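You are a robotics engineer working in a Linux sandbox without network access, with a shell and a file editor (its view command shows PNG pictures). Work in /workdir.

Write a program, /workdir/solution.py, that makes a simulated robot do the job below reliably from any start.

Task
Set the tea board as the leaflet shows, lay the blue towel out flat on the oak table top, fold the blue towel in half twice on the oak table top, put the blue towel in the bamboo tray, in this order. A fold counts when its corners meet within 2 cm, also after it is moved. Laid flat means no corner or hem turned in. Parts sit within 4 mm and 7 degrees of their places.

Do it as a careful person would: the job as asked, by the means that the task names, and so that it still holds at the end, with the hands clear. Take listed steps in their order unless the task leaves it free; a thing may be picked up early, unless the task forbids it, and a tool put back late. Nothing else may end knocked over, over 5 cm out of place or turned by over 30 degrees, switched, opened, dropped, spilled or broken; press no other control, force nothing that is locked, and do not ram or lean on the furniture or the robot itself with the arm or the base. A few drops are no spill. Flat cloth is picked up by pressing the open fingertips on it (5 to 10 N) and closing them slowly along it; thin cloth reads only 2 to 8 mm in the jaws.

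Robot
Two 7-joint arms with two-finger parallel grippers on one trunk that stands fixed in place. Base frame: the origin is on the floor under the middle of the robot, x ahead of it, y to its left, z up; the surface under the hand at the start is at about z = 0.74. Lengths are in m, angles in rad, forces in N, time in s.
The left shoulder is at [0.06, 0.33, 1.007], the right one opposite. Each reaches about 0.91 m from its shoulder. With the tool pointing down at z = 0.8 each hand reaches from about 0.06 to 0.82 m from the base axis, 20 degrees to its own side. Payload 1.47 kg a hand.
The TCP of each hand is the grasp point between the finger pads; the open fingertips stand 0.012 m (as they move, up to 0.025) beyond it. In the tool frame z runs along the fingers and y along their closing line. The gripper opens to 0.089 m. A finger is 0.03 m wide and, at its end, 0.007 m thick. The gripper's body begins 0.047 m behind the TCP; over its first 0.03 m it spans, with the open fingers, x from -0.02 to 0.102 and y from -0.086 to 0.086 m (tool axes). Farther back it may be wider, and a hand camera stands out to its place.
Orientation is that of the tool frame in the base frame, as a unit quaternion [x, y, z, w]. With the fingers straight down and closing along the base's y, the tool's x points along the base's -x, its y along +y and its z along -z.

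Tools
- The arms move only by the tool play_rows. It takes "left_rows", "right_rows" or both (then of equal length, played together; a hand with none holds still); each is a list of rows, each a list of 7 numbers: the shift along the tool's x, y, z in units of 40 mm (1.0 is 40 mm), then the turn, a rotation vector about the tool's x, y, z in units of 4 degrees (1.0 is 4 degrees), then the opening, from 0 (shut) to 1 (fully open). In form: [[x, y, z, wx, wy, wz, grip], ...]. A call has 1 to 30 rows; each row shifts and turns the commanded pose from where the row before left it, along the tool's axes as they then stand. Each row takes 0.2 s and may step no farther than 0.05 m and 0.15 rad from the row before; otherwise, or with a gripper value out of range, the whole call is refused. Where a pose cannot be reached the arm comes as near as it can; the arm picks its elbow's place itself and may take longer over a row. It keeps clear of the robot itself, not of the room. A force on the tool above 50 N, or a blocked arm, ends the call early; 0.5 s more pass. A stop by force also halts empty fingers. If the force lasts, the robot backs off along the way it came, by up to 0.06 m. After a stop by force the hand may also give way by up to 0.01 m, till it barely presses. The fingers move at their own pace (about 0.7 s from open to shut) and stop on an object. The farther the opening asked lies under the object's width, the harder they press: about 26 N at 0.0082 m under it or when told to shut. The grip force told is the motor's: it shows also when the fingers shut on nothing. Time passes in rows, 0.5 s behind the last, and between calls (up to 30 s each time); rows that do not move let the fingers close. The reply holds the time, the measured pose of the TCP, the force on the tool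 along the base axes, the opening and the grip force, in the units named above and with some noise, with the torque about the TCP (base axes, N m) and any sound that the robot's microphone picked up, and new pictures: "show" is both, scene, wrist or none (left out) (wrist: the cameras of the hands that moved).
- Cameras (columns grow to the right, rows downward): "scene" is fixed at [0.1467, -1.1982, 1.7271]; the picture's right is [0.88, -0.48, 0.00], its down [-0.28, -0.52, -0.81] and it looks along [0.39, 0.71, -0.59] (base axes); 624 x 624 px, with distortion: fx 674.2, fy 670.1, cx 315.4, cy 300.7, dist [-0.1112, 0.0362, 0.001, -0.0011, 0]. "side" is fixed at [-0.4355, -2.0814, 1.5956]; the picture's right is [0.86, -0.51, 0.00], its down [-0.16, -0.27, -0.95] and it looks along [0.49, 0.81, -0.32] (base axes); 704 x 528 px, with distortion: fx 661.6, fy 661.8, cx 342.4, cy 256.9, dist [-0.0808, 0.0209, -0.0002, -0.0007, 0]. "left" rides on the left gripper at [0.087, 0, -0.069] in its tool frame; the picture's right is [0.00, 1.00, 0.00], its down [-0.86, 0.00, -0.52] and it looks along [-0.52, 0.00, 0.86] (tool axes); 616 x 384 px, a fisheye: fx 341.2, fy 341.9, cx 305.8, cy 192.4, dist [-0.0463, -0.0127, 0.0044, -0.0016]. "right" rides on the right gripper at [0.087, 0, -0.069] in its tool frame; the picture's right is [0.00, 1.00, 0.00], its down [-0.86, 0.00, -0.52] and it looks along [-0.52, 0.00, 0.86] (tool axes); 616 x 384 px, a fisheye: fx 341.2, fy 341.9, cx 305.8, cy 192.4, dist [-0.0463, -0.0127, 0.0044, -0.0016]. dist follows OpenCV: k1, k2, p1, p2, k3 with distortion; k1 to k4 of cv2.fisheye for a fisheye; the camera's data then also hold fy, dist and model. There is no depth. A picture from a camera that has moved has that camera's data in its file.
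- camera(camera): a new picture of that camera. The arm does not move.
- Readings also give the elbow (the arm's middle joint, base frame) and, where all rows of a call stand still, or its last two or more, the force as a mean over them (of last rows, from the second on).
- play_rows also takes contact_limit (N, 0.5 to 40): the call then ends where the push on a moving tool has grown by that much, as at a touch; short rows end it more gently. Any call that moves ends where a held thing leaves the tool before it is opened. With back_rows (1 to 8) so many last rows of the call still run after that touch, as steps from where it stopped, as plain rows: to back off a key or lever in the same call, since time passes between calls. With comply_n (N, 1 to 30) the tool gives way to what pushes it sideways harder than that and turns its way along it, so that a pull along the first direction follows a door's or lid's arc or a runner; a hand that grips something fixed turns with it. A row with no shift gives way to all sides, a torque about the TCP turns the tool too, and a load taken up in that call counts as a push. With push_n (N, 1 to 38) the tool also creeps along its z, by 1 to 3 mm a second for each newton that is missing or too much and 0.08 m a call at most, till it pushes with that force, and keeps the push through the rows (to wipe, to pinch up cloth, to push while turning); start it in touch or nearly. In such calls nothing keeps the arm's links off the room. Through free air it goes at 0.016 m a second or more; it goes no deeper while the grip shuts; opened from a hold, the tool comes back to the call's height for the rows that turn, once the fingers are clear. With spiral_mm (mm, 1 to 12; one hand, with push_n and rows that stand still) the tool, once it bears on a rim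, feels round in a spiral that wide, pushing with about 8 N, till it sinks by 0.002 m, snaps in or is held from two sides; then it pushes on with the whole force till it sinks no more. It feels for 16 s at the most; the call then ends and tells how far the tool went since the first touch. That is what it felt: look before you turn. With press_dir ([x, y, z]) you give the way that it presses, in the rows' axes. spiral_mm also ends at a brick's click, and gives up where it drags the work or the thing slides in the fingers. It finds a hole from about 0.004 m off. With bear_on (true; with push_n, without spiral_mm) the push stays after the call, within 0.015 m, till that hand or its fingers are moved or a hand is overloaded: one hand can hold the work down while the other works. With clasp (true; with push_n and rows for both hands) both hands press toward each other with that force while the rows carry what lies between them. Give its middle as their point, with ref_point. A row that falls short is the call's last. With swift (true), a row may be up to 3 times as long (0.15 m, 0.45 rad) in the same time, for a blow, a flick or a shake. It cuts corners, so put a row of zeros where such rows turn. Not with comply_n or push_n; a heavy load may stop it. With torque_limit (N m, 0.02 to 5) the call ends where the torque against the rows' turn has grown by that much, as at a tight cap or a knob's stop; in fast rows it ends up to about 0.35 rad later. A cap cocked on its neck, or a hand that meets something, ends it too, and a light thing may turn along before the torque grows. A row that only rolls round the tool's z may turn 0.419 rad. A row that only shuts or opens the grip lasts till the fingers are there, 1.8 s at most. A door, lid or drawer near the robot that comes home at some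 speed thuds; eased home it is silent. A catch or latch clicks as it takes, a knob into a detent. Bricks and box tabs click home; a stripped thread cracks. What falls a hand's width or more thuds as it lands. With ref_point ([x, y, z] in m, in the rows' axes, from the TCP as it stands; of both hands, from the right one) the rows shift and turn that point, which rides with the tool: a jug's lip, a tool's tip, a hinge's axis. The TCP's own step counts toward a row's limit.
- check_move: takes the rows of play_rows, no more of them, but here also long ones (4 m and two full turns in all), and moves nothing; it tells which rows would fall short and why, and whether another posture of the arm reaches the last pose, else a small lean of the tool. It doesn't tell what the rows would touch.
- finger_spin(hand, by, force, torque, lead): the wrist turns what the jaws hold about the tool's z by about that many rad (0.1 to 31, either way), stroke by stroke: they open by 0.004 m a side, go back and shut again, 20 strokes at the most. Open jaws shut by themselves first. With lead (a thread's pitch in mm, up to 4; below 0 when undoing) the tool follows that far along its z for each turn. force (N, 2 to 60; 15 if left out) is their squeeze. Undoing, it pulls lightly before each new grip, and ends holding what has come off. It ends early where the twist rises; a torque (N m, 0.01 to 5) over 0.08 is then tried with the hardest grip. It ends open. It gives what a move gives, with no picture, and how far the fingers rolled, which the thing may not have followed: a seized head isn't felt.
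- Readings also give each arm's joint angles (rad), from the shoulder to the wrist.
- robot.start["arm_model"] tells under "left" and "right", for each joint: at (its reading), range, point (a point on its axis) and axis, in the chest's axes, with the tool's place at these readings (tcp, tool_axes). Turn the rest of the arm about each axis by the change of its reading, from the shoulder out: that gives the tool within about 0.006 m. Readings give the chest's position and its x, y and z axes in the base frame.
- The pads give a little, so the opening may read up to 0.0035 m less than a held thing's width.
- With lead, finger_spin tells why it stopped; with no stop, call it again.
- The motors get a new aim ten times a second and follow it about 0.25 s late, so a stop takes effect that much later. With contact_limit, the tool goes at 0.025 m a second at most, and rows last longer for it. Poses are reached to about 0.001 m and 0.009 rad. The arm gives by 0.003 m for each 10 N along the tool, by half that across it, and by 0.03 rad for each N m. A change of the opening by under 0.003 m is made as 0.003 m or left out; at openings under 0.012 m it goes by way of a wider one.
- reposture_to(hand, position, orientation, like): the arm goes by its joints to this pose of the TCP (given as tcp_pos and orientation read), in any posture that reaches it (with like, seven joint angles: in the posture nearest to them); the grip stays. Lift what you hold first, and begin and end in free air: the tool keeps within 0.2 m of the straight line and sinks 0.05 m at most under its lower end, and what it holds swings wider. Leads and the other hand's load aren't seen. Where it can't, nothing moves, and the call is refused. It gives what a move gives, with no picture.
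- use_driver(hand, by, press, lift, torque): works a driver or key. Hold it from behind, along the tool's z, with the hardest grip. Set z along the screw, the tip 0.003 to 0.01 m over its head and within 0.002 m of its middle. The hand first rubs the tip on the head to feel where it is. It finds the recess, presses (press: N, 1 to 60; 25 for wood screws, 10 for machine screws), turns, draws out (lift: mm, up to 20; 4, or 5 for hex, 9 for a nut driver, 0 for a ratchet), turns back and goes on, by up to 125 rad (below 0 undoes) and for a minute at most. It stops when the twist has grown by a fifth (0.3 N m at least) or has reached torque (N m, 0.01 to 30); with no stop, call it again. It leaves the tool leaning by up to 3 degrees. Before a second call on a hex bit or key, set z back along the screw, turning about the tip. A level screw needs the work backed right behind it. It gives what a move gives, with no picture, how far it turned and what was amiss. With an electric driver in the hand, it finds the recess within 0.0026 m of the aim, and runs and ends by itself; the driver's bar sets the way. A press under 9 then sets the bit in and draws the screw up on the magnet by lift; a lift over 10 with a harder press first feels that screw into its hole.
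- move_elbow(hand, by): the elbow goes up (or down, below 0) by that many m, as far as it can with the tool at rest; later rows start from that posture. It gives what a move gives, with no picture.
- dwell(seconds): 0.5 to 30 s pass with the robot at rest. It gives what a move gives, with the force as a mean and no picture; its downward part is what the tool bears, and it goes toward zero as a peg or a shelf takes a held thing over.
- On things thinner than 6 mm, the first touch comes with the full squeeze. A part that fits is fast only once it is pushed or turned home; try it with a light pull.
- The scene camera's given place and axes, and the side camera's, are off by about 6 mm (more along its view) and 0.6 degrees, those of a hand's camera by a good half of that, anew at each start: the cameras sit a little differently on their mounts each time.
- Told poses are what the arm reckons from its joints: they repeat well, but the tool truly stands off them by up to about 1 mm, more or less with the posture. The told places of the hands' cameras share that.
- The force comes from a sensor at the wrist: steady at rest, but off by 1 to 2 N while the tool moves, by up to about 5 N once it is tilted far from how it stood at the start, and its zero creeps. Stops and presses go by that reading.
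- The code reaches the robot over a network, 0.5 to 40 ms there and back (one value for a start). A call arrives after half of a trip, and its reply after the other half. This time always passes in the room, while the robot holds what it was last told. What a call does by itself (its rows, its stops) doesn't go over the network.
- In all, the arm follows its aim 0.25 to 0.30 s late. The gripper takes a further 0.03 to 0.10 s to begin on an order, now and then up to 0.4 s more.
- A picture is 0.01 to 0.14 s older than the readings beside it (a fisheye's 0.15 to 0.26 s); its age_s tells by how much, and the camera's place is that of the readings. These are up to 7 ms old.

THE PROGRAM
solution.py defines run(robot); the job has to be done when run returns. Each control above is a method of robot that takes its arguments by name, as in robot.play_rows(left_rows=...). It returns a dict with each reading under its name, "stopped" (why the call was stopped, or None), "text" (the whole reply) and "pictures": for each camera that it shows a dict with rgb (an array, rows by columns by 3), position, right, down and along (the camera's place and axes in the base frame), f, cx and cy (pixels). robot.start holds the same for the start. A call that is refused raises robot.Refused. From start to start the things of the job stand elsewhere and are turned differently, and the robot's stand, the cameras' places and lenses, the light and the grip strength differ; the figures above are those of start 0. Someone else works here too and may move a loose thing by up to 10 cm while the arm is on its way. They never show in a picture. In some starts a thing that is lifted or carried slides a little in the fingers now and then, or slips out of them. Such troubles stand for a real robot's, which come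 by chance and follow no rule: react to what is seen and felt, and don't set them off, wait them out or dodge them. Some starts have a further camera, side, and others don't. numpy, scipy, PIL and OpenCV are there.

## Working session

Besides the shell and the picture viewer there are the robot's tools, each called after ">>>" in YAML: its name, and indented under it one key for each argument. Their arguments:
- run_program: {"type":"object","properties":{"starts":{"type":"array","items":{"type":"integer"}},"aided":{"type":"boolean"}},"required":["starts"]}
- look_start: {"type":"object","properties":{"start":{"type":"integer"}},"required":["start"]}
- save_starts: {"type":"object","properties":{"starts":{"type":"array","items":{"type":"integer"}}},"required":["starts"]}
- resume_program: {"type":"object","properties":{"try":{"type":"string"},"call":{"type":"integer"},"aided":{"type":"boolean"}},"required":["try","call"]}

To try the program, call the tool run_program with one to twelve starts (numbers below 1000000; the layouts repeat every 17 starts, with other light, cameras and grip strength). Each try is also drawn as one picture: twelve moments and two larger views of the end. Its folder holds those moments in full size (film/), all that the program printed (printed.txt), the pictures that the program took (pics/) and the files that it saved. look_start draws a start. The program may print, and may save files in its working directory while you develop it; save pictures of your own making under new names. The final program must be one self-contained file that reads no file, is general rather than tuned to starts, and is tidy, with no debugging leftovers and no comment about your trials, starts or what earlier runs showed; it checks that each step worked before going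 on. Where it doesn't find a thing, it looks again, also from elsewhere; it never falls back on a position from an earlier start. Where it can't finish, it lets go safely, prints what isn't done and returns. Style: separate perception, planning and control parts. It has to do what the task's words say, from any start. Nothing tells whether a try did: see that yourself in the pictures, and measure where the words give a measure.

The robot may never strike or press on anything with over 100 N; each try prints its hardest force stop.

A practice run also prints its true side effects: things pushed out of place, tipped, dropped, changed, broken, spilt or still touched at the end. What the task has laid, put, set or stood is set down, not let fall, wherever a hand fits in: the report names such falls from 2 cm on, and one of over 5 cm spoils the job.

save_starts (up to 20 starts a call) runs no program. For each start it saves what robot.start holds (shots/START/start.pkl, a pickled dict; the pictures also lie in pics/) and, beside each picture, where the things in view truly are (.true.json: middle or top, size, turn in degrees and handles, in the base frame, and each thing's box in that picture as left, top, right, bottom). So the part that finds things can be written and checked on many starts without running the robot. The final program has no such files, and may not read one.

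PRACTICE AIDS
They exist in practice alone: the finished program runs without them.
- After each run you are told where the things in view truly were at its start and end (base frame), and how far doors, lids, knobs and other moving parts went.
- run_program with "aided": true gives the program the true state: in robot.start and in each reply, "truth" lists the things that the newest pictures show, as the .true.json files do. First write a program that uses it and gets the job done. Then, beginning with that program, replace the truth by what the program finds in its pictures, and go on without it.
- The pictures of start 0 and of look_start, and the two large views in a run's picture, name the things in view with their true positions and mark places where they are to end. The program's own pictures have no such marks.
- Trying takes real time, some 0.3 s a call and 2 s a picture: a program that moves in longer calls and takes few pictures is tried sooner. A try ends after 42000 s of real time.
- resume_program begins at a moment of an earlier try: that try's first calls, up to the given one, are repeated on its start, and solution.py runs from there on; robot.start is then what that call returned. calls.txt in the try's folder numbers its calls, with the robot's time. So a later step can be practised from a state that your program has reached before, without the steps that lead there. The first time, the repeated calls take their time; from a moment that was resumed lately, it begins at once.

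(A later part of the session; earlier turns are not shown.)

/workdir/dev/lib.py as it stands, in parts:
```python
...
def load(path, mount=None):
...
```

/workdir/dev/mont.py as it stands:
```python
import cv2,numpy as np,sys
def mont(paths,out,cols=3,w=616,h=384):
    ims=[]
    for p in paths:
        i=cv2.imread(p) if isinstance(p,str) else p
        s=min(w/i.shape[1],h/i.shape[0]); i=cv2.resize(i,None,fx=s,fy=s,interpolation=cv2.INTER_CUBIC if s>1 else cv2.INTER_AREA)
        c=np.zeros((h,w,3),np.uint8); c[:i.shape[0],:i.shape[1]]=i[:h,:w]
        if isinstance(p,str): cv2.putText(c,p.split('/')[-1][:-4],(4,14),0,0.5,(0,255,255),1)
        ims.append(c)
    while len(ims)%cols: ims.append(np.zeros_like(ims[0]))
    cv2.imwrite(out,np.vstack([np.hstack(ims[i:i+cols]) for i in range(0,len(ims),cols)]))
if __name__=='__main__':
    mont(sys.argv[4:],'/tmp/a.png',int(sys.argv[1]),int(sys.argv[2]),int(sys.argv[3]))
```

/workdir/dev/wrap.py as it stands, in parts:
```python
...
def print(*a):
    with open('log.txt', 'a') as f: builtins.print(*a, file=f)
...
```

```bash
cd /workdir; cat parts/24_table_sight.py parts/50_control.py parts/60_station.py
```

```text
# ---------------------------------------------------------------- perception: the table

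MAP_LOW, MAP_HIGH, MAP_STEP = (0.1, -0.8), (1.05, 0.8), 0.005
MAP_GRID = plane_grid(MAP_LOW, MAP_HIGH, MAP_STEP)


def map_cells(points):
    cells = np.round((np.asarray(points)[..., :2] - MAP_LOW) / MAP_STEP).astype(int)
    return tuple(np.moveaxis(np.clip(cells, 0, np.array(MAP_GRID.shape[:2]) - 1), -1, 0))


def biggest_patch(mask):
    labels, count = ndimage.label(mask)
    return labels == 1 + np.argmax(np.bincount(labels.ravel())[1:]) if count else mask


class TableMap:
    """Where bare table top has been seen, and where something else."""

    def __init__(self):
        self.top = np.zeros(MAP_GRID.shape[:2], bool)
        self.seen = np.zeros_like(self.top)
        self.oak, self.other = np.zeros(self.top.shape), np.zeros(self.top.shape)

    def add(self, view, z):
        tones, seen = view.sample(at(MAP_GRID, z))
        seen &= np.linalg.norm(MAP_GRID - view.place[:2], axis=-1) < 1.3 * (view.place[2] - z)
        oak = biggest_patch(ndimage.binary_opening((is_oak(tones) > 0.5) & seen, np.ones((3, 3))))
        self.top |= oak
        self.seen |= seen
        self.oak += oak
        self.other += seen & ~oak & (is_blue(tones) < 0.5)

    def add_under(self, points):
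        """Counts in the table under something that stands on it."""
        covered = np.zeros_like(self.top)
        covered[map_cells(points)] = True
        self.top |= ndimage.binary_dilation(covered, np.ones((5, 5)))

    def inland(self):
        """How far each place lies inside the table's near edge and its two ends. The floor can
        look like oak in one picture, but it does not end along a straight line in all of them."""
        share = (self.oak + 1e-3) / (self.oak + self.other + 2e-3)
        drops = -np.dstack([ndimage.gaussian_filter(share, 1.5, order=order) for order in ((1, 0), (0, 1))])
        known = ndimage.binary_erosion(self.seen, np.ones((7, 7)))
        places = MAP_GRID - MAP_GRID[self.oak > self.other].mean(0)

        def edge(out, among):
            offsets = np.round(places[among] @ out / MAP_STEP).astype(int).clip(0)
            steps = np.bincount(offsets, drops[among] @ out * (offsets > 0), 1)
            return steps.max(), out, np.argmax(steps) * MAP_STEP - places @ out

        _, out, inside = max((edge(heading(angle), known) for angle in np.radians(np.arange(160, 200.1, 0.5))),
                             key=lambda found: found[0])
        ends = [edge(side * left_of(out), known & (abs(inside - 0.1) < 0.1)) for side in (-1, 1)]
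        return np.min([inside] + [distance for strength, _, distance in ends if strength > 3], axis=0)

    def surface(self):
        """The table top with the gaps closed that things on it leave."""
        padded = np.pad(biggest_patch(self.top), 12)
        closed = ndimage.binary_closing(padded, np.ones((21, 21)))
        return ndimage.binary_fill_holes(closed)[12:-12, 12:-12]

    def backdrop(self, z):
        """Points of what leans at the far side of the table: the leaflet, or the wall."""
        surface, points = self.surface(), []
        rises = np.arange(0.0, 0.28, 0.015)
        for j in range(0, surface.shape[1], 2):
            on = np.flatnonzero(surface[:, j])
            if len(on) < 30:
                continue
            ends = np.flatnonzero(~surface[:, j] & self.seen[:, j] & (np.arange(len(surface)) > on[29]))
            if len(ends):
                points.append(at(MAP_GRID[ends[0], j] + rises[:, None] * [0.48, 0.0], z + rises))
        return np.vstack(points) if points else np.zeros((0, 3))


def towel_points(views, z):
    """Points over the towel, as high as a crumpled one may stand."""
    blue, bare = np.zeros(MAP_GRID.shape[:2], bool), np.zeros(MAP_GRID.shape[:2], bool)
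    for view in views:
        tones, seen = view.sample(at(MAP_GRID, z + 0.01))
        blue |= seen & (is_blue(tones) > 0.5)
        bare |= seen & (is_oak(tones) > 0.5)
    cloth = ndimage.binary_closing(blue & ~bare, np.ones((3, 3)))
    cloth = biggest_patch(ndimage.binary_opening(cloth, np.ones((3, 3))))
    heights = np.minimum(0.06, 0.01 + 2.0 * MAP_STEP * ndimage.distance_transform_edt(cloth))
    return at(MAP_GRID[cloth], z + heights[cloth])


# ---------------------------------------------------------------- control

class Arms:
    """Turns poses into rows, and keeps the newest readings."""

    ROW_TIME = 0.2
    ROW_TURN = 0.145

    def __init__(self, robot):
        self.robot = robot
        self.reading = robot.start
        self.yaw = {"left": 0.0, "right": 0.0}
        self.grip = {hand: min(1.0, self.opening(hand) / MAX_OPENING) for hand in self.yaw}

    def pose(self, hand):
        axes = Rotation.from_quat(self.reading[hand + "_orientation"]).as_matrix()
        return Pose.from_axes(self.reading[hand + "_tcp_pos"], axes, self.yaw[hand])

    def opening(self, hand):
        return self.reading[hand + "_opening"]

    def force(self, hand):
        return np.array(self.reading[hand + "_force"])

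    def move(self, paths, speed=0.22, openings=None, rest=0, **options):
        """Takes the hands through their waypoints together; True if nothing stopped them."""
        tracks = {hand: [self.pose(hand)] for hand in paths}
        for goals in zip(*paths.values()):
            legs = [(tracks[hand][-1], goal) for hand, goal in zip(paths, goals)]
            count = max(self._rows_needed(a, b, speed) for a, b in legs)
            for hand, (a, b) in zip(paths, legs):
                tracks[hand] += [a.toward(b, (i + 1) / count) for i in range(count)]
        for hand, width in (openings or {}).items():
            self.grip[hand] = float(np.clip(width / MAX_OPENING, 0, 1))
        tracks = {hand: track + track[-1:] * rest for hand, track in tracks.items()}
        grips = {hand: [self.grip[hand]] * (len(track) - 1) for hand, track in tracks.items()}
        return self.play(tracks, grips, **options)

    def go(self, hand, *waypoints, opening=None, **options):
        openings = None if opening is None else {hand: opening}
        return self.move({hand: waypoints}, openings=openings, **options)

    def jaws(self, openings, rows=1, before=0, after=0, shifts=None, **options):
        """Changes the openings evenly over some rows, while the hands rest or move by their shifts."""
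        tracks, grips = {}, {}
        for hand, width in openings.items():
            first, last = self.grip[hand], float(np.clip(width / MAX_OPENING, 0, 1))
            shares = np.clip(np.arange(-before, rows + after + 1) / rows, 0, 1)
            grips[hand] = [float(np.clip(first + share * (last - first), 0, 1)) for share in shares[1:]]
            tracks[hand] = [self.pose(hand).shifted(share * (shifts[hand] if shifts else 0.0)) for share in shares]
            self.grip[hand] = last
        return self.play(tracks, grips, **options)

    def glide(self, hand, poses, openings):
        """Goes through poses that are a row apart, with an opening for each."""
        grips = [float(width / MAX_OPENING) for width in openings]
        self.grip[hand] = grips[-1]
        return self.play({hand: [self.pose(hand), *poses]}, {hand: grips})

    def play(self, tracks, grips, **options):
        """Plays tracks of poses. Where an arm falls short, it tries again with its elbow raised."""
        done, total, setbacks = 0, len(next(iter(grips.values()))), 0
        while done < total:
            end = min(done + 30, total)
            rows = {hand + "_rows": [self._row(a, b, grip) for a, b, grip in
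                                     zip(track[done:end], track[done + 1:], grips[hand][done:])]
                    for hand, track in tracks.items()}
            unhindered = self._call(self.robot.play_rows, **rows, **options)
            reached = {hand: self._follow(hand, track, done, end) for hand, track in tracks.items()}
            if not unhindered:
                return False
            short = [hand for hand in tracks if hand + " hand out of reach" in self.reading["text"]]
            if short:
                setbacks += 1
                if setbacks > 2:
                    return False
                for hand in short:
                    self.raise_elbow(hand, 0.0)
                end = min(min(reached.values()), total - 1)
                if not self._rejoin({hand: track[end] for hand, track in tracks.items()}):
                    return False
            done = end
        return True

    def raise_elbow(self, hand, leeway=0.13):
        """Turning the hand makes the elbow drift sideways and down; this brings it back."""
        if abs(self.elbow_outward(hand)) > leeway:
            self._call(self.robot.move_elbow, hand=hand, by=0.25)

    def elbow_outward(self, hand):
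        """How far the elbow is beside the line from the shoulder to the wrist, away from the trunk."""
        pose = self.pose(hand)
        wrist = pose.p - 0.247 * pose.axes[:, 2] - SHOULDER[hand]
        elbow = np.array(self.reading[hand + "_elbow"]) - SHOULDER[hand]
        return math.copysign(1, SHOULDER[hand][1]) * elbow[:2] @ left_of(unit(wrist[:2]))

    def wound_up(self, hand):
        return max(abs(angle) for angle in self.reading[hand + "_joint angles"][0:5:2]) > 2.2

    def reposture(self, hand, pose, swing=0.0):
        """Goes to a pose in free air by the joints, into an easy posture."""
        arrived = self._call(self.robot.reposture_to, hand=hand, position=pose.p.tolist(),
                             orientation=Rotation.from_matrix(pose.axes).as_quat().tolist(), like=easy_posture(hand, pose, swing))
        if arrived:
            self.yaw[hand] = pose.yaw
        return arrived

    def _call(self, control, **arguments):
        """True if a call ran to its end. One that is refused may have been broken off, so the readings are renewed."""
        try:
            self.reading = control(**arguments)
        except self.robot.Refused:
            self.reading = self.robot.dwell(seconds=0.5)
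            return False
        return not self.reading["stopped"]

    def _follow(self, hand, track, first, last):
        """The index of the pose that the hand has come to; it also tells the yaw's whole turns."""
        here = self.pose(hand)
        index = min(range(last, first - 1, -1),
                    key=lambda i: norm(track[i].p - here.p) + 0.1 * abs(wrap(track[i].yaw - here.yaw)))
        self.yaw[hand] = track[index].yaw
        return index

    def _rejoin(self, poses):
        rows = {}
        for hand, goal in poses.items():
            steps = [self.pose(hand).toward(goal, t) for t in np.linspace(0, 1, 5)]
            rows[hand + "_rows"] = [self._row(a, b, self.grip[hand]) for a, b in zip(steps, steps[1:])]
        return self._call(self.robot.play_rows, **rows) and "out of reach" not in self.reading["text"]

    def _rows_needed(self, a, b, speed):
        turn = abs(b.yaw - a.yaw) + norm(b.lean - a.lean)
        return max(1, math.ceil(norm(b.p - a.p) / (speed * self.ROW_TIME) - 0.02), math.ceil(turn / self.ROW_TURN))

    @staticmethod
    def _row(a, b, grip):
        shift = a.axes.T @ (b.p - a.p) / 0.04
        turn = Rotation.from_matrix(a.axes.T @ b.axes).as_rotvec() / math.radians(4)
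        return [float(v) for v in (*shift, *turn, grip)]


# ---------------------------------------------------------------- the robot at its table

class Unfinished(Exception):
    """A step that could not be done."""


class Station:
    """The arms, their cameras and what is known of the table."""

    TRAVEL = 0.2            # height over the table at which an empty hand is above everything

    def __init__(self, robot):
        self.robot = robot
        self.arms = Arms(robot)
        self.mounts = {"left": np.zeros(6), "right": np.zeros(6)}
        self.z = 0.74
        self.table = TableMap()

    def view(self, hand):
        picture = self.robot.camera(camera=hand)["pictures"][hand]
        return View(picture, self.arms.pose(hand), self.arms.opening(hand), self.mounts[hand])

    def travel(self, poses, openings=None, rest=0, ceiling=None):
        """Moves empty hands to poses, by way of a height that clears the things on the table."""
        level = self.z + (ceiling or self.TRAVEL)
        for hand in filter(self.arms.wound_up, poses):
            self.unwind(hand)
        for _ in range(2):
            starts = {hand: self.arms.pose(hand) for hand in poses}
            far = any(norm((pose.p - starts[hand].p)[:2]) > 0.02 or abs(pose.yaw - starts[hand].yaw) > 0.2
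                      for hand, pose in poses.items())
            stops = [stop for stop in (starts, poses) if far and min(pose.p[2] for pose in stop.values()) < level - 0.005]
            ways = {hand: [stop[hand].at_height(max(level, stop[hand].p[2])) for stop in stops] + [pose]
                    for hand, pose in poses.items()}
            ways = {hand: [within_reach(hand, pose) for pose in way] for hand, way in ways.items()}
            if self.arms.move(ways, speed=0.24, openings=openings, rest=rest):
                for hand in poses:
                    self.arms.raise_elbow(hand)
                return True
            for hand in poses:
                self.unwind(hand)
        return False

    def unwind(self, hand):
        """Draws an empty hand back into free air and gives its arm an easy posture there."""
        here, home = self.arms.pose(hand), self.home(hand)
        level, out = max(here.p[2], self.z + self.TRAVEL), (here.p - SHOULDER[hand])[:2]
        if not self.arms.go(hand, within_reach(hand, here.at_height(level))) and norm(out) < 0.36:
            roomier = Pose(at(SHOULDER[hand][:2] + 0.36 * unit(out), self.arms.pose(hand).p[2] + 0.02), home.yaw)
            if self.arms.go(hand, roomier, speed=0.025, contact_limit=4):
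                self.arms.go(hand, roomier.at_height(level))
        self.arms.go(hand, replace(self.arms.pose(hand), p=(here.p + home.p) / 2).at_height(home.p[2]))
        self.arms.reposture(hand, home)

    def swing_elbow_out(self, hand):
        """Close to its shoulder, a hand only gets down to the table with the elbow away from the trunk."""
        here = self.arms.pose(hand)
        if norm((here.p - SHOULDER[hand])[:2]) < NEAREST and self.arms.elbow_outward(hand) < 0.02:
            high = here.at_height(self.z + self.TRAVEL)
            if self.arms.go(hand, high) and self.arms.reposture(hand, high, swing=0.45):
                self.arms.go(hand, here, rest=2)

    def home(self, hand, aside=0.0):
        place = np.array([0.36, SHOULDER[hand][1] + math.copysign(aside, SHOULDER[hand][1]), self.z + 0.3])
        return Pose(place, allowed_yaw(hand, place, self.arms.pose(hand).yaw))

    def look_from(self, hand, pose, opening=None, ceiling=None):
        self.travel({hand: pose}, None if opening is None else {hand: opening}, rest=2, ceiling=ceiling)
        return self.view(hand)

    def withdraw(self):
        """Sets down whatever a hand may still hold, and takes both hands clear."""
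        for hand in SHOULDER:
            opening = self.arms.opening(hand)
            if opening > self.arms.grip[hand] * MAX_OPENING + 0.001:
                self.arms.go(hand, self.arms.pose(hand).at_height(self.z + 0.03), speed=0.025, contact_limit=3)
                self.arms.jaws({hand: opening + 0.02})
        self.travel({hand: self.home(hand) for hand in SHOULDER})
```

```bash
cd /workdir; cat parts/40_plan.py; cat dev/mock.py; ls runs/047_start2382/state | sort -n | tr '\n' ' '; cat dev/exp32.py | head -30
```

```text
# ---------------------------------------------------------------- planning: room for the hand

EASY_STRETCH, FULL_STRETCH = 0.6, 0.635


def body_points(thing):
    """Points on a part's outside."""
    kind, rim = thing.kind, spokes(20)
    if kind is POT:
        line = np.vstack([SPOUT_LINE + [0.004, 0.003], (HANDLE_LINE + [0.004, 0.003]) * [-1, 1]])
        levels = ((0.035, 0.012), (0.043, 0.025), (0.041, 0.042), (0.032, 0.064), (0.015, 0.064))
        extra = [at(line[:, :1] * heading(thing.spout), line[:, 1])]
    elif kind is LID:
        levels, extra = ((0.029, 0.009), (0.018, 0.015), (0.007, 0.032)), []
    else:
        levels = [(kind.radius, kind.height * share) for share in (0.4, 0.7, 1.0)] + [(0.012, kind.height)]
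        extra = []
    return thing.foot + np.vstack([at(rim * radius, z) for radius, z in levels] + extra)


def board_points(board):
    local = plane_grid(-BOARD_SIZE / 2, BOARD_SIZE / 2 + 0.001, 0.01295).reshape(-1, 2)
    rings = [board.point(seat + spokes(20) * outer, RING_TOP) for seat, _, outer in RINGS]
    return np.vstack([board.point(local)] + rings)


def hand_boxes(opening):
    """The hand as boxes (low and high corner) in the tool's frame, for its side toward +y."""
    tip, half = finger_reach(opening), opening / 2
    return np.array([[[-0.015, half, tip - 0.014], [0.015, half + 0.007, tip]],
                     [[-0.015, half, tip - 0.036], [0.015, half + 0.011, tip - 0.014]],
                     [[-0.018, half, -0.047], [0.018, half + 0.03, tip - 0.036]],
                     [[-0.02, 0.0, -0.08], [0.04, max(0.06, half + 0.042), -0.047]],
                     [[0.04, 0.0, -0.12], [0.112, 0.027, -0.047]],
                     [[-0.07, 0.0, -0.26], [0.06, 0.06, -0.08]]])


def hand_room(pose, opening, clutter):
    """The least distance between the hand and any of the points."""
    local = (clutter[np.linalg.norm(clutter[:, :2] - pose.p[:2], axis=1) < 0.22] - pose.p) @ pose.axes
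    local[:, 1] = abs(local[:, 1])
    boxes = hand_boxes(opening)
    outside = np.maximum(boxes[:, 0] - local[:, None], local[:, None] - boxes[:, 1])
    gaps = np.linalg.norm(np.maximum(outside, 0), axis=-1) + np.minimum(outside.max(-1), 0)
    return float(gaps.min(initial=0.1))


def yaw_range(hand, place):
    """The yaws that the last joint allows with some to spare, over a place."""
    bearing = angle_of(place[:2] - SHOULDER[hand][:2])
    return (bearing - 6.0, bearing - 0.2) if hand == "right" else (bearing + 0.2, bearing + 6.0)


def allowed_yaw(hand, place, wish):
    return float(np.clip(wish, *yaw_range(hand, place)))


def wrist_allows(hand, pose):
    """Leaning uses up some of the last joint's range."""
    low, high = yaw_range(hand, pose.p)
    return low <= pose.yaw - norm(pose.lean) and pose.yaw + norm(pose.lean) <= high


def easy_posture(hand, pose, swing=0.0):
    """Rough joint angles for a pose, with the elbow up or swung outward, and no joint near its end."""
    bearing, stretch = angle_of(pose.p[:2] - SHOULDER[hand][:2]), arm_stretch(hand, pose)
    mirror = 1 if hand == "right" else -1
    return [mirror * bearing + 0.7 * swing, 3.6 * stretch - 1.5, -swing, 3.6 - 3.7 * stretch, -swing, 1.2,
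            float(np.clip(mirror * (bearing - pose.yaw) - math.pi + 0.6 * swing, -2.9, 2.9))]


def arm_stretch(hand, pose):
    """How far the wrist is from the shoulder; the arm is straight at about 0.65."""
    along = pose.axes[:, 2]
    flange = pose.p - 0.247 * along - SHOULDER[hand]
    return norm(flange - 0.076 * unit(flange - (flange @ along) * along))


def within_reach(hand, pose):
    """The pose, drawn in toward the shoulder if the arm would be too straight there."""
    for _ in range(3):
        pose = pose.shifted(at(unit(SHOULDER[hand][:2] - pose.p[:2]), 0.0) * max(0.0, arm_stretch(hand, pose) - FULL_STRETCH))
    return pose


def looking_at(target, distance, yaw, tilt=CAMERA_TILT):
    """The pose from which the camera has the target in its middle; with the full tilt, from above."""
    pose = Pose(np.zeros(3), yaw, -heading(yaw) * tilt)
    return replace(pose, p=target - pose.axes @ (distance * CAMERA_AXES[2] + CAMERA_IN_TOOL))


# ---------------------------------------------------------------- planning: moving a part

def approach_opening(kind):
    return min(MAX_OPENING, kind.grip_width + (0.02 if kind is LID else 0.012))


def holding(kind, foot, yaw):
    return Pose(foot + UP * (kind.grip_height + finger_reach(kind.grip_width)), yaw)


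def plan_grip(hand, thing, seat, spout, clutter, yaw_now):
    """The yaws at which to take a part and to set it on its seat."""
    kind, opening = thing.kind, approach_opening(thing.kind)

    def options(foot, yaws):
        low, high = yaw_range(hand, foot)
        return [(yaw, min(0.012, hand_room(holding(kind, foot, yaw), opening, clutter)))
                for yaw in yaws if low <= yaw <= high]

    if kind is POT:
        askew = np.radians([0, -12, 12, -24, 24, -36, 36])
        yaws = (np.arange(-3, 4)[:, None] * math.pi + askew).ravel()
        pairs = [(a, b) for a in options(thing.foot, wrap(thing.spout) + yaws) for b in options(seat, wrap(spout) + yaws)
                 if abs(wrap((b[0] - a[0]) - (spout - thing.spout))) < 0.01]
    else:
        yaws = np.radians(np.arange(-400, 401, 10))
        pairs = itertools.product(options(thing.foot, yaws), options(seat, yaws))

    def merit(pair):
        (take, room), (put, room_after) = pair
        askew = abs(wrap(take - thing.spout, math.pi)) if kind is POT else 0.0
        return (2000 * min(room, room_after) + 500 * (room + room_after) - 20 * askew
                - abs(put - take) - 0.7 * abs(take - yaw_now))

    (take, _), (put, _) = max(pairs, key=merit)
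    return take, put


def plan_carry(start, end, radius, clutter, surface):
    """A way for a part's foot that keeps low, over the table and round things rather than over them,
    but leaves room for the part to slide a little in the fingers."""
    def height(a, b):
        span = b[:2] - a[:2]
        share = np.clip((clutter[:, :2] - a[:2]) @ span / max(span @ span, 1e-9), 0, 1)
        near = np.linalg.norm(clutter[:, :2] - a[:2] - share[:, None] * span, axis=1) < radius
        return max(start[2], clutter[near, 2].max(initial=0.0)) + 0.022

    def cost(way):
        legs = list(zip(way, way[1:]))
        return sum(norm(b[:2] - a[:2]) * (0.001 + height(a, b) - start[2]) for a, b in legs) + 0.0005 * len(legs)

    inland = ndimage.binary_erosion(surface, np.ones((17, 17)))[::5, ::5]
    stops = MAP_GRID[::5, ::5][inland]
    detour = np.linalg.norm(stops - start[:2], axis=1) + np.linalg.norm(stops - end[:2], axis=1)
    stops = stops[detour < norm(end[:2] - start[:2]) + 0.2]
    way = min([[start, end]] + [[start, at(stop, 0.0), end] for stop in stops], key=cost)
    heights = [height(a, b) for a, b in zip(way, way[1:])]
    heights[-1] = max(heights[-1], end[2])
    points = []
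    for a, b, z in zip(way, way[1:], heights):
        points += [at(a, z), at(b, z)]
    return points


def keep_clear(poses, opening, clutter):
    """Raises the level legs of a way until the hand has room all along them."""
    for i, (a, b) in enumerate(zip(poses, poses[1:])):
        if norm((b.p - a.p)[:2]) < 0.01:
            continue
        for _ in range(8):
            if all(hand_room(a.toward(b, t), opening, clutter) > 0.004 for t in np.linspace(0, 1, 16)):
                break
            a, b = a.shifted(0.01 * UP), b.shifted(0.01 * UP)
        poses[i], poses[i + 1] = a, b
    return poses

"""Kinematic stand-in for the robot with a drawn table; catches Python errors. usage: mock.py START [state]"""
import sys, os, pickle, json, shutil, numpy as np, cv2
from scipy.spatial.transform import Rotation
S = int(sys.argv[1]); d = f'/tmp/mock_start{S}'; shutil.rmtree(d, ignore_errors=True); os.makedirs(d + '/pics'); os.chdir(d)
G = {}; exec(compile(open('/workdir/solution.py').read(), 'solution.py', 'exec'), G)
sys.path.insert(0, '/workdir/dev')
import glob
truth = []
for f in glob.glob(f'/workdir/shots/{S}/pics/*.true.json'):
    for t in json.load(open(f))['things']:
        if not any(o['name'] == t['name'] and o.get('centre') == t.get('centre') for o in truth): truth.append(t)
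tw = [t for t in truth if t['name'] == 'blue towel'][0]; cx, cy, _ = [t for t in truth if t['name'] == 'oak table top'][0]['top']
SHAPES = [[(0, .18), (-.1, -.05), (0, -.18), (.03, 0)], [(0, .18), (-.1, -.05), (0, -.18), (.1, -.05)], [(-.146, .146), (-.146, -.146), (.146, -.146), (.146, .146)]]
LAYS = []
_lay = G['ClothHands'].lay_down
def lay_down(self, lay, speed):
    assert len(LAYS) < 8
    LAYS.append(lay); return _lay(self, lay, speed)
G['ClothHands'].lay_down = lay_down
class R:
    class Refused(Exception): pass
    def __init__(s):
        s.start = pickle.load(open(f'/workdir/shots/{S}/start.pkl', 'rb')); s.start['truth'] = truth; s.r = dict(s.start); s.n = 0; s.stage = -1; s.shut = False; s.next()
        s.r['stopped'] = None; s.r['text'] = ''
    def next(s):
        s.stage += 1 + (s.stage == 4); m = np.array([cx - .15, cy + .09])
        sq = np.array(SHAPES[2])
        if os.environ.get("STAGE") and s.stage == 0: s.stage = int(os.environ["STAGE"])
        if s.stage == 0: s.poly = m + np.array([(0, .12), (-.08, 0.04), (-.06, -.03), (0, -.08), (.06, -.03), (.08, .04)]); C = [m, m, m, s.poly[0]]
        elif s.stage == 1: s.poly = m + np.array([(0.0, .18), (-.1, -.08), (0, -.18), (.1, -.08)]) @ np.array([[.8, -.6], [.6, .8]]); C = [m, s.poly[2], m, s.poly[0]]
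        elif s.stage == 2: s.poly = m + sq * [0.7, 1]; C = [s.poly[0], s.poly[1], m, m]
        elif s.stage == 3: s.poly = (LAYS[-1].middle + G['turned'](sq, LAYS[-1].way)) if LAYS else m + sq; C = s.poly
        elif s.stage == 4: s.poly = LAYS[-1].middle + G['turned'](sq * [.5, 1], LAYS[-1].way); C = s.poly[[0, 1, 1, 0]]
        elif s.stage == 6: s.poly = LAYS[-1].middle + G['turned'](sq * .5 + [0, -.074], LAYS[-1].way); C = s.poly[[1] * 4]
        else: s.poly = np.array([cx - .185, cy + .35]) + sq * .5; C = s.poly[[1] * 4]
        tw['own_corners'] = [[*p, 0.741] for p in np.array(C).tolist()]; tw['lies_open'] = 1.0 if s.stage == 3 else 0.5
    def play_rows(s, left_rows=None, right_rows=None, **k):
        s.r = dict(s.r)
        assert not (left_rows and right_rows) or len(left_rows) == len(right_rows)
        was = s.shut
        for h, rows in (('left', left_rows), ('right', right_rows)):
            if not rows: continue
            assert 1 <= len(rows) <= 30
            p = np.array(s.r[h + '_tcp_pos']); M = Rotation.from_quat(s.r[h + '_orientation'])
            for r in rows:
                assert np.linalg.norm(r[:3]) * .04 <= .0501 and np.radians(np.linalg.norm(r[3:6]) * 4) <= .1501 and 0 <= r[6] <= 1, r
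                p = p + M.apply(np.array(r[:3]) * .04); M = M * Rotation.from_rotvec(np.radians(np.array(r[3:6]) * 4))
                assert p[2] > 0.745, p
            s.r[h + '_tcp_pos'] = np.round(p, 4).tolist(); s.r[h + '_orientation'] = M.as_quat().tolist(); s.r[h + '_opening'] = max(0.0035, rows[-1][6] * .089); s.r[h + '_elbow'] = (G['SHOULDER'][h] + [0, 0, .3]).tolist()
            s.shut = rows[-1][6] == 0 and (s.shut or ('push_n' in k and rows[0][6] > 0) or (s.stage >= 4 and rows[0][6] > 0.3))
            st = G['arm_stretch'](h, G['Pose'].from_axes(p, M.as_matrix(), 0))
            if st > 0.64: print('STRETCH', h, p, st)
        if was and not s.shut and (LAYS or s.stage != 3): s.next()
        s.r['time'] += 0.5 + 0.2 * len(left_rows or right_rows)
        return s.r
    def reposture_to(s, hand, position, orientation, like=None):
        s.r = dict(s.r); s.r[hand + '_tcp_pos'] = position; s.r[hand + '_orientation'] = orientation; return s.r
    def move_elbow(s, **k): return s.r
    def dwell(s, **k): return s.r
    def check_move(s, **k): return {'text': 'every row is in reach'}
    def camera(s, camera):
        pic = dict(s.start['pictures'][camera]); pic['rgb'] = np.full((384, 616, 3), (180, 140, 90), np.uint8)
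        v = G['View'](pic, G['Pose'].from_axes(s.r[camera + '_tcp_pos'], Rotation.from_quat(s.r[camera + '_orientation']).as_matrix(), 0), 0.089, np.zeros(6))
        pts = np.vstack([np.linspace(a, b, 20) for a, b in zip(s.poly, np.roll(s.poly, -1, 0))])
        cv2.fillPoly(pic['rgb'], [np.round(v.project(G['at'](pts, .742))).astype(np.int32)], (50, 75, 130))
        s.n += 1; cv2.imwrite('pics/%03d_%s.png' % (s.n, camera), pic['rgb'][..., ::-1])
        return {'pictures': {camera: pic}, 'truth': truth}
def mock_tea(tea):
    b = [t for t in truth if t['name'] == 'tea board'][0]
    tea.board = B = G['Board'](G['at'](b['centre'][:2], 0.74), np.radians(b['yaw']))
    tea.placed = [G['Thing'](G['POT'], B.point(G['POT_SEAT']), 1, B.yaw + np.pi / 2)] + [G['Thing'](G['CUP'], B.point(c)) for c in G['CUP_SEATS']]
    M = G['MAP_GRID']; tea.station.table.top = (abs(M[..., 0] - cx) < .32) & (abs(M[..., 1] - cy) < .505)
    T = tea.station.table; T.add = lambda *a: None; T.top &= ~((M[..., 0] > cx + .12) & (M[..., 1] < cy)); T.seen[:] = True; T.oak, T.other = T.top * 1.0, ~T.top * 1.0
G['MOCK_TEA'] = mock_tea
G['find_tray'] = lambda *a: G['Tray'](np.array([cx - .185, cy + .35]), 0.0, 1.0)
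G['fit_tray'] = lambda *a: G['Tray'](np.array([cx - .185, cy + .35]), 0.0, 1.0)
G['run'](R()); print(''.join(l[:170].split('open 0.')[0].split('open 1.')[0].rstrip() + '\n' for l in open('log.txt') if len(sys.argv) < 3 or l.startswith(('Trace', '  File', 'FOLD', 'STOW')) or 'Error' in l or (' hang' in l and 'lay' in l)))
117.pkl 135.pkl 154.pkl 161.pkl 179.pkl 186.pkl 197.pkl 216.pkl 227.pkl 247.pkl 254.pkl 261.pkl 268.pkl 275.pkl 282.pkl 289.pkl 307.pkl 314.pkl 321.pkl 339.pkl 346.pkl 364.pkl 371.pkl 378.pkl 396.pkl 403.pkl RUN = int(os.getcwd().split('/')[-1].split('_')[0]) if os.getcwd().split('/')[-1][:3].isdigit() else 0
def corners(spy): return np.array(spy.towel()['own_corners'])
def under(tip, way, yaw, lean, opening):
    pose = Pose(tip, yaw, -lean * heading(way))
    return pose.shifted(opening / 2 * at(-heading(way) * math.cos(lean), math.sin(lean)) - finger_reach(opening) * pose.axes[:, 2])
def trial(towel, spy, v):
    st, H, A, z = towel.station, towel.hands, towel.arms, towel.z
    towel.look(0.006); cloth = towel.cloth; hand = 'left'; fold = math.pi / 2
    nose, tail = cloth.frame.between(cloth.frame.facing(fold), 0.5); way = angle_of(nose - tail); u = heading(way)
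    if v['look']:
        end = cloth.frame.between(cloth.frame.facing(fold), 1.0)[0]; other = cloth.frame.between(cloth.frame.facing(fold), 0.0)[0]
        print('nose', nose, end, other)
        close_up(towel, end - 0.005 * u, 'nose', 0.125, -0.55, angle_of(end - other))
    yaw = math.pi + wrap(way + math.pi / 2 - math.pi, math.pi); L, op = v['lean'], v['opening']
    low = 0.007 * math.sin(L)
    first = under(at(nose + v['before'] * u, z + low), way, yaw, L, op)
    st.travel({hand: first.shifted(0.05 * UP), 'right': st.home('right', 0.22)}, {hand: op}, rest=1, ceiling=0.15); H.hands = [hand]
    A.go(hand, first.shifted(0.008 * UP), speed=0.08)
    A.go(hand, first.shifted(-0.003 * UP), speed=0.01, contact_limit=2.5)
    dz = A.pose(hand).p[2] - first.p[2]; print('touch', dz, A.force(hand))
    dz += v['hover']
    widths = np.linspace(op, 0.0, v['rows'] + 1)
    ahead = lambda w: v['before'] - (v['before'] + v['depth']) * min(1.0, (op - w) / (op - v['gap']))
    track = [A.pose(hand)] + [under(at(nose + ahead(w) * u, z + low + dz), way, yaw, L, max(w, 0.005)) for w in widths]
    track += track[-1:] * 2
    A.play({hand: track}, {hand: [float(w / MAX_OPENING) for w in widths] + [0.0, 0.0]}); A.grip[hand] = 0.0
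    print('force', A.force(hand)); snap(st, hand, 'pinched'); print('PINCHED', worst(spy))
    wall = wall_toward(towel.tray, cloth.middle); end = TRAY_HALF + 0.006 + SIDE / 4 - v['held']
    here = H.middle()
    places = np.vstack([here + at(0.012 * u, 0.012) - z * UP, wall.places((-0.04, 0.04), (0.02, 0.046), (end - 0.025, 0.044), (end, TRAY_FLOOR + 0.014))]) + z * UP
```

View /workdir/start0/pics/000_side.png

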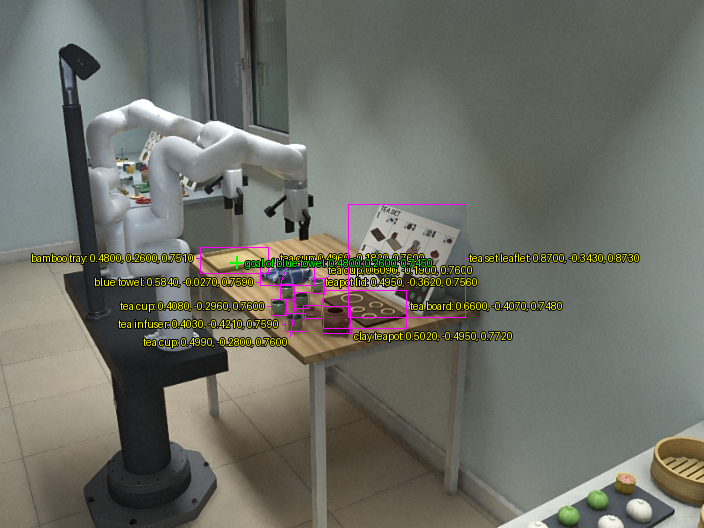

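```bash
cd /workdir; cat dev/lib.py | head -50; python3 - <<'E'
import json,glob
for S in range(17):
    T=[]
    for f in glob.glob(f'/workdir/shots/{S}/pics/*.true.json'): T+=json.load(open(f))['things']
    g=lambda n:[t for t in T if t['name']==n][0]
    t=g('oak table top'); b=g('tea board')
    print(S,'edge %.3f cy %.3f'%(t['top'][0]-.32,t['top'][1]),'board',b['centre'][:2],round(b['yaw']), 'tray', g('bamboo tray').get('centre',g('bamboo tray').get('top'))[:2])
E
```

```text
import glob, json, pickle, sys
for f in sorted(glob.glob('/workdir/parts/*.py')): exec(compile(open(f).read(), f, 'exec'))
def pic_of(path):
    d = json.load(open(path + '.json')); d['rgb'] = cv2.imread(path + '.png')[..., ::-1].copy(); return d
def truth_of(s):
    out = {}
    for f in glob.glob(f'/workdir/shots/{s}/pics/*.true.json'):
        for t in json.load(open(f))['things']:
            l = out.setdefault(t['name'], [])
            if not any(o.get('centre') == t.get('centre') for o in l): l.append(t)
    return out
sys.path.insert(0, '/workdir/dev')
from mont import mont
NAMES = {'clay teapot': POT, 'tea infuser': INFUSER, 'teapot lid': LID, 'tea cup': CUP}
def load(path, mount=None):
    if path.endswith('.png'): path = path[:-4]
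    m = json.load(open(path + '.meta'))
    pic = pic_of(path)
    if m.get('tcp'): pose = Pose.from_axes(m['tcp'], Rotation.from_quat(m['quat']).as_matrix(), 0)
    else:
        R = Rotation.from_matrix(np.array([pic[k] for k in ('right', 'down', 'along')]).T @ CAMERA_AXES).as_matrix()
        pose = Pose.from_axes(np.array(pic['position']) - R @ CAMERA_IN_TOOL, R, 0)
    v = View(pic, pose, m['opening'], np.array(m['mount'] if mount is None else mount)); v.meta = m; v.path = path
    return v
def metas(run):
    for f in sorted(glob.glob(f'/workdir/runs/{run}/pics/*.meta')):
        yield f[:-5], json.load(open(f))
def crop(v, point, radius, marks=(), size=300, text=''):
    px = v.project(point); r = radius / norm(v.place - point) * 345; k = size / 2 / r
    x0, y0 = px[0] - r, px[1] - r
    im = cv2.warpAffine(v.rgb[..., ::-1].astype(np.uint8), np.array([[k, 0, -x0 * k], [0, k, -y0 * k]]), (size, size), flags=cv2.INTER_CUBIC)
    for pts, c in marks:
        for p in v.project(np.atleast_2d(pts)): cv2.circle(im, (int((p[0] - x0) * k + .5), int((p[1] - y0) * k + .5)), 1, c, -1)
    cv2.putText(im, text, (3, 13), 0, 0.42, (0, 255, 255), 1)
    return im
def true_things(m, name):
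    return [t for t in m['truth'] if t['name'] == name]
def true_foot(t): return np.array(t['centre'][:2] + [t['foot_top_z'][0]])
def world_of(run, call):
    d = pickle.load(open(f'/workdir/runs/{run}/state/{call}.pkl', 'rb'))
    tm = TableMap(); tm.top, tm.seen, tm.oak, tm.other = d['top'], d['seen'], d['oak'], d['other']
    board = Board(*d['board']); K = {k.name: k for k in (POT, INFUSER, LID, CUP)}
    things = [Thing(K[n], f, 1.0, s) for n, f, s in d['placed']]; tray = Tray(*d['tray'])
    clutter = np.vstack([body_points(t) for t in things] + [board_points(board), tm.backdrop(.74)])
    f = [f for f, m in metas(run) if m['call'] == call][0]
    return Surroundings(tm, board, tray, clutter, .74, []), tray, board, Cloth(load(f), .74, d['place']), d
0 edge 0.345 cy -0.090 board [0.66, -0.407] -89 tray [0.48, 0.26]
1 edge 0.295 cy -0.040 board [0.586, -0.259] -88 tray [0.43, 0.31]
2 edge 0.195 cy -0.040 board [0.482, -0.299] -89 tray [0.33, 0.31]
3 edge 0.195 cy 0.110 board [0.496, -0.085] -96 tray [0.33, 0.46]
4 edge 0.245 cy 0.010 board [0.55, -0.218] -85 tray [0.38, 0.36]
5 edge 0.195 cy 0.060 board [0.508, -0.208] -89 tray [0.33, 0.41]
6 edge 0.245 cy 0.010 board [0.535, -0.269] 91 tray [0.38, 0.36]
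7 edge 0.245 cy 0.010 board [0.548, -0.185] 84 tray [0.38, 0.36]
8 edge 0.245 cy -0.090 board [0.548, -0.4] 90 tray [0.38, 0.26]
9 edge 0.245 cy 0.060 board [0.527, -0.21] 91 tray [0.38, 0.41]
10 edge 0.245 cy 0.010 board [0.555, -0.304] -86 tray [0.38, 0.36]
11 edge 0.195 cy -0.040 board [0.5, -0.287] 97 tray [0.33, 0.31]
12 edge 0.245 cy 0.010 board [0.546, -0.232] -85 tray [0.38, 0.36]
13 edge 0.345 cy -0.040 board [0.636, -0.327] -90 tray [0.48, 0.31]
14 edge 0.245 cy 0.010 board [0.543, -0.286] -97 tray [0.38, 0.36]
15 edge 0.295 cy 0.010 board [0.592, -0.279] -88 tray [0.43, 0.36]
16 edge 0.295 cy -0.040 board [0.601, -0.299] -91 tray [0.43, 0.31]
```

```bash
cd /workdir; grep -E '^LOOK call (154|161|179|197|216|227) ' runs/047_start2382/log.txt | cut -c1-330; grep -E '^LOOK call (249|267) ' runs/047_start2364/log.txt | cut -c1-330;  grep -E '^LOOK call (234|241) ' runs/047_start2400/log.txt | cut -c1-330; python3 -c "print(2382%17, 2364%17, 2400%17)"; python3 dev/earseq.py 045_start2220 039_start2028 038_start1817 2>&1 | cut -c1-150; python3 -c "
import pickle; d=pickle.load(open('shots/0/start.pkl','rb')); print([j['range'] for j in d['arm_model']['left']['joints']] if 'joints' in d['arm_model']['left'] else d['arm_model']['left'])"
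```

```text
LOOK call 154 t 269 real 1331 area 0.98 whole 1 open 1 flat 0 sides [293 287 292 296] gaps [ 3  4  1 14] rag 10 | open 0.98 top 0.752  d01 286 d12 292 d23 273 d30 275 d02 412 d13 383 [[0.618, -0.108, 0.741], [0.332, -0.109, 0.741], [0.327, 0.183, 0.741], [0.599, 0.166, 0.741]]
LOOK call 161 t 286 real 1401 area 0.99 whole 1 open 1 flat 0 sides [293 288 295 295] gaps [ 2  4  1 13] rag 9 | open 0.98 top 0.751  d01 287 d12 291 d23 271 d30 279 d02 412 d13 385 [[0.635, -0.093, 0.741], [0.348, -0.09, 0.741], [0.346, 0.201, 0.741], [0.617, 0.185, 0.741]]
LOOK call 179 t 325 real 1674 area 0.99 whole 1 open 1 flat 0 sides [287 297 291 297] gaps [ 5  1 14  3] rag 9 | open 1.00 top 0.752  d01 285 d12 295 d23 269 d30 280 d02 414 d13 383 [[0.501, -0.139, 0.741], [0.216, -0.134, 0.741], [0.215, 0.161, 0.741], [0.483, 0.14, 0.741]]
LOOK call 197 t 359 real 1803 area 1.01 whole 1 open 1 flat 0 sides [293 296 293 297] gaps [ 5  1 13  3] rag 9 | open 0.99 top 0.749  d01 291 d12 297 d23 271 d30 281 d02 416 d13 390 [[0.511, -0.125, 0.741], [0.22, -0.115, 0.741], [0.23, 0.182, 0.741], [0.5, 0.156, 0.741]]
LOOK call 216 t 401 real 2133 area 0.99 whole 1 open 1 flat 0 sides [295 288 298 288] gaps [ 4  2  2 14] rag 10 | open 0.96 top 0.751  d01 290 d12 292 d23 267 d30 281 d02 412 d13 387 [[0.504, -0.143, 0.741], [0.214, -0.139, 0.741], [0.218, 0.153, 0.741], [0.485, 0.137, 0.741]]
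LOOK call 227 t 426 real 2230 area 1.00 whole 1 open 1 flat 0 sides [296 291 296 291] gaps [ 4  4  1 13] rag 9 | open 0.98 top 0.749  d01 289 d12 294 d23 269 d30 282 d02 413 d13 388 [[0.521, -0.125, 0.741], [0.232, -0.123, 0.741], [0.233, 0.171, 0.741], [0.502, 0.156, 0.741]]
LOOK call 249 t 471 real 2748 area 0.92 whole 1 open 0 flat 0 sides [277 298 276 283] gaps [ 0 36  6  5] rag 26 | open 0.90 top 0.755  d01 238 d12 255 d23 261 d30 290 d02 407 d13 325 [[0.607, 0.161, 0.742], [0.555, -0.071, 0.741], [0.303, -0.11, 0.741], [0.317, 0.151, 0.741]]
LOOK call 267 t 512 real 3252 area 0.92 whole 1 open 0 flat 0 sides [276 298 278 283] gaps [ 1 36  6  9] rag 26 | open 0.91 top 0.755  d01 239 d12 251 d23 258 d30 290 d02 405 d13 324 [[0.605, 0.177, 0.741], [0.555, -0.057, 0.741], [0.307, -0.097, 0.741], [0.315, 0.161, 0.741]]
LOOK call 234 t 384 real 2144 area 0.96 whole 1 open 1 flat 0 sides [295 283 291 281] gaps [3 5 7 3] rag 5 | open 0.93 top 0.767  d01 261 d12 290 d23 263 d30 288 d02 393 d13 387 [[0.649, 0.151, 0.741], [0.405, 0.057, 0.742], [0.297, 0.326, 0.741], [0.543, 0.419, 0.741]]
LOOK call 241 t 401 real 2200 area 0.96 whole 1 open 1 flat 0 sides [292 285 291 281] gaps [3 4 5 4] rag 5 | open 0.93 top 0.764  d01 267 d12 289 d23 260 d30 291 d02 396 d13 387 [[0.672, 0.158, 0.741], [0.427, 0.052, 0.742], [0.308, 0.315, 0.741], [0.546, 0.42, 0.741]]
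2 1 3
045_start2220
 176  1379 f-1 open 0.96  6 z16 |  6 z 3 |  1 z-2 | 69 z 2 [ 8  4  1 32] rag 23  -> smooth_hem c3 at 48
 183  1444 f-1 open 0.97  1 z15 |  7 z 2 |  8 z-9 | 67 z 2 [10  4  2 34] rag 25  -> smooth c2 at 43
 190  1602 f-1 open 0.95  0 z16 |  8 z 2 | 21 z-26 | 63 z 2 [ 6  4  1 36] rag 25  -> smooth_hem c2 at 78
 197  1652 f-1 open 0.95  0 z16 |  8 z 2 | 20 z-26 | 63 z 2 [ 7  5  2 35] rag 25  -> smooth_hem c2 at 136
 204  1707 f-1 open 0.95  0 z16 |  8 z 2 | 21 z-26 | 63 z 2 [ 8  4  2 35] rag 25  -> smooth c3 at 72
 211  1801 f-1 open 0.90  0 z15 |  6 z 2 | 44 z-43 | 60 z 2 [ 1  4  1 26] rag 17  -> take True c1 c0
 229  2103 f-1 open 0.98  3 z 6 |  9 z 3 |  1 z 1 | 55 z 1 [31  1  4  2] rag 21  -> smooth c3 at 65
 236  2216 f-1 open 0.99  1 z 6 |  7 z 2 |  1 z 1 | 54 z 1 [29  2  5  2] rag 20  -> take True c1 c0
 256  2522 f-1 open 0.98  0 z13 | 13 z 2 |  0 z 1 | 42 z 1 [25  2  5  3] rag 18  -> smooth c3 at 52
 263  2595 f-1 open 0.99  0 z12 |  9 z 2 |  1 z 1 | 42 z 1 [23  2  7  1] rag 16  -> take True c1 c0
 283  2867 f-1 open 0.97  1 z14 | 10 z 6 |  1 z 1 | 40 z 1 [ 2  5  3 24] rag 17  -> smooth c3 at 49
 290  2931 f-1 open 0.98  1 z13 |  8 z 5 |  1 z 1 | 41 z 1 [23  2  6  2] rag 16  -> take True c1 c0
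 308  3265 f-1 open 0.98  1 z15 | 12 z 3 |  4 z 1 | 39 z 1 [26  2  3  2] rag 18  -> smooth c3 at 52
 315  3352 f-1 open 0.97  1 z14 |  6 z 2 |  3 z 1 | 41 z 1 [23  1  5  1] rag 16  -> take True c1 c0
 333  3732 f+1 open 0.87 47 z15 |  0 z13 | 24 z11 | 65 z17 [ 0  1  3 21] rag 17  -> take True c1 c0
 351  4101 f+1 open 0.89 60 z 6 |  0 z13 | 23 z11 | 56 z17 [ 0  2  2 22] rag 19  -> take True c1 c2
 369  4402 f+1 open 0.96  1 z 1 | 13 z15 |  6 z 3 | 45 z17 [ 6  1  2 25] rag 19  -> smooth c3 at 53
 376  4499 f+1 open 0.97  1 z 1 | 12 z16 |  4 z 2 | 21 z20 [ 7  1  3 11] rag 8  -> take True c1
039_start2028
 137   968 f-1 open 0.85 38 z 1 |  0 z 2 | 39 z 1 | 33 z 1 [ 4  5 35  6] rag 27  -> take True c2 c3
 156  1298 f-1 open 0.96  0 z 7 |  1 z 2 | 45 z 1 | 12 z 1 [ 4 21  5  3] rag 15  -> smooth_hem c2 at 44
 163  1353 f-1 open 0.97  0 z 8 |  9 z 2 | 43 z 1 |  6 z 1 [ 1 18  6  3] rag 13  -> smooth c2 at 54
 170  1433 f-1 open 0.97  0 z 8 | 10 z 2 | 33 z 2 |  2 z 1 [ 1 20  5  1] rag 15  -> take True c1 c0
 188  1677 f-1 open 0.97  8 z15 |  8 z 2 | 17 z21 |  1 z 1 [ 2 14  2  6] rag 11  -> smooth_hem c1 at 136
 195  1728 f-1 open 0.98  7 z15 | 10 z 2 | 18 z21 |  1 z 1 [ 2 14  1  5] rag 11  -> smooth c2 at 50
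 202  1837 f-1 open 0.99 12 z15 | 10 z 2 |  1 z14 |  0 z 1 [2 5 0 5] rag 5  -> take True c2 c3
 308  3248 f-1 open 0.94  1 z12 | 19 z 1 | 12 z13 | 42 z 1 [ 4  2 24  2] rag 18  -> smooth_hem c3 at 44
 315  3306 f-1 open 0.95 18 z12 |  2 z 1 |  1 z11 | 49 z 6 [ 3  1 26  2] rag 18  -> smooth c3 at 59
 324  3402 f-1 open 0.86 55 z21 |  0 z 1 | 25 z22 | 55 z 2 [10  0 36  0] rag 22  -> take True c1 c2
 342  3810 f-1 open 0.93  0 z 9 |  8 z 1 | 34 z23 | 53 z 2 [ 9  4 24  3] rag 16  -> smooth_hem c2 at 61
 351  3877 f-1 open 0.92  0 z 9 | 12 z 1 | 31 z23 | 55 z 1 [ 7  6 25  1] rag 17  -> smooth_hem c1 at 65
 358  3936 f-1 open 0.94  0 z 9 |  8 z 1 | 39 z23 | 59 z 1 [21  4 25  1] rag 18  -> smooth_hem c2 at 97
 365  3986 f-1 open 0.95  0 z 9 | 10 z 1 | 38 z25 | 58 z 2 [14  4 25  3] rag 16  -> smooth c1 at 44
 373  4063 f-1 open 0.92  0 z 9 | 38 z 1 | 26 z26 | 42 z 2 [15  8 25  4] rag 21  -> smooth_hem c1 at 108
 380  4119 f-1 open 0.94  0 z 9 |  8 z 0 | 43 z26 | 55 z 1 [17  6 21  1] rag 23  -> take True c0 c3
 398  4414 f-1 open 0.93  1 z 3 | 10 z 7 | 11 z14 | 43 z 7 [ 8  2 28  3] rag 20  -> smooth_hem c3 at 44
 405  4466 f-1 open 0.94  7 z 4 |  1 z 9 |  8 z14 | 48 z 7 [ 8  1 33  2] rag 22  -> smooth c1 at 42
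 412  4558 f-1 open 0.96  1 z 3 |  0 z 3 |  8 z14 | 39 z 7 [ 6  1 32  5] rag 22  -> smooth c3 at 64
 419  4620 f-1 open 0.94 10 z11 |  0 z 4 |  6 z14 | 37 z 6 [ 6  1 30  3] rag 20  -> take True c1 c2
 437  4888 f-1 open 0.93  0 z 5 | 16 z 7 | 16 z19 | 42 z 9 [ 1  4  1 29] rag 19  -> smooth_hem c1 at 51
 444  4956 f-1 open 0.94  1 z 5 | 11 z 9 | 15 z19 | 43 z 9 [ 3  0 27  0] rag 19  -> smooth_hem c2 at 52
 453  5035 f-1 open 0.96  1 z 6 | 11 z10 | 12 z18 | 43 z 9 [ 3  1 27  7] rag 19  -> smooth_hem c1 at 70
 460  5096 f-1 open 0.97  1 z 5 | 10 z11 | 14 z17 | 42 z 9 [11  1 27  2] rag 18  -> smooth c1 at 46
 467  5189 f-1 open 0.97  5 z 5 |  1 z10 |  9 z17 | 44 z 9 [ 2  1 28  1] rag 19  -> smooth c3 at 61
038_start1817
 172  2035 f-1 open 0.85  1 z 1 |  3 z 2 | 88 z 5 | 65 z 1 [2 1 4 3] rag 5  -> take True c1 c0
 192  2343 f-1 open 0.96  3 z 1 |  0 z 1 |  4 z 1 | 53 z 1 [28  3  3  0] rag 20  -> take True c1 c0
 212  2675 f-1 open 0.95  6 z 6 | 45 z 1 |  1 z 1 | 45 z 1 [ 5 13  1 33] rag 23  -> take True c1 c0
{'at': [0.69918, -0.15115, -0.21625, 2.13227, -0.03491, 1.15907, -2.64051], 'range': [[-3.05433, 3.05433], [-2.02458, 2.05949], [-3.05433, 3.05433], [-0.05236, 3.15905], [-3.05433, 3.05433], [-1.65806, 3.10669], [-3.05433, 3.05433]], 'point': [[0.06, 0.33, 0.0], [0.06, 0.33, 0.0], [0.0262, 0.3584, 0.2897], [0.0723, 0.3344, 0.2974], [0.3762, 0.1717, 0.2307], [0.3762, 0.1717, 0.2307], [0.4428, 0.1353, 0.1335]], 'axis': [[0.0, 0.0, -1.0], [0.6436, 0.7654, 0.0], [0.1152, -0.0969, -0.9886], [0.4662, 0.8841, -0.0323], [-0.8038, 0.4386, 0.4018], [0.4789, 0.8779, -0.0003], [0.0018, -0.0006, 1.0]], 'slides': [False, False, False, False, False, False, False], 'tcp': [0.4425, 0.1354, -0.0163], 'tool_axes': [[-1.0, -0.0016, 0.0018], [-0.0016, 1.0, 0.0006], [-0.0018, 0.0006, -1.0]]}
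```

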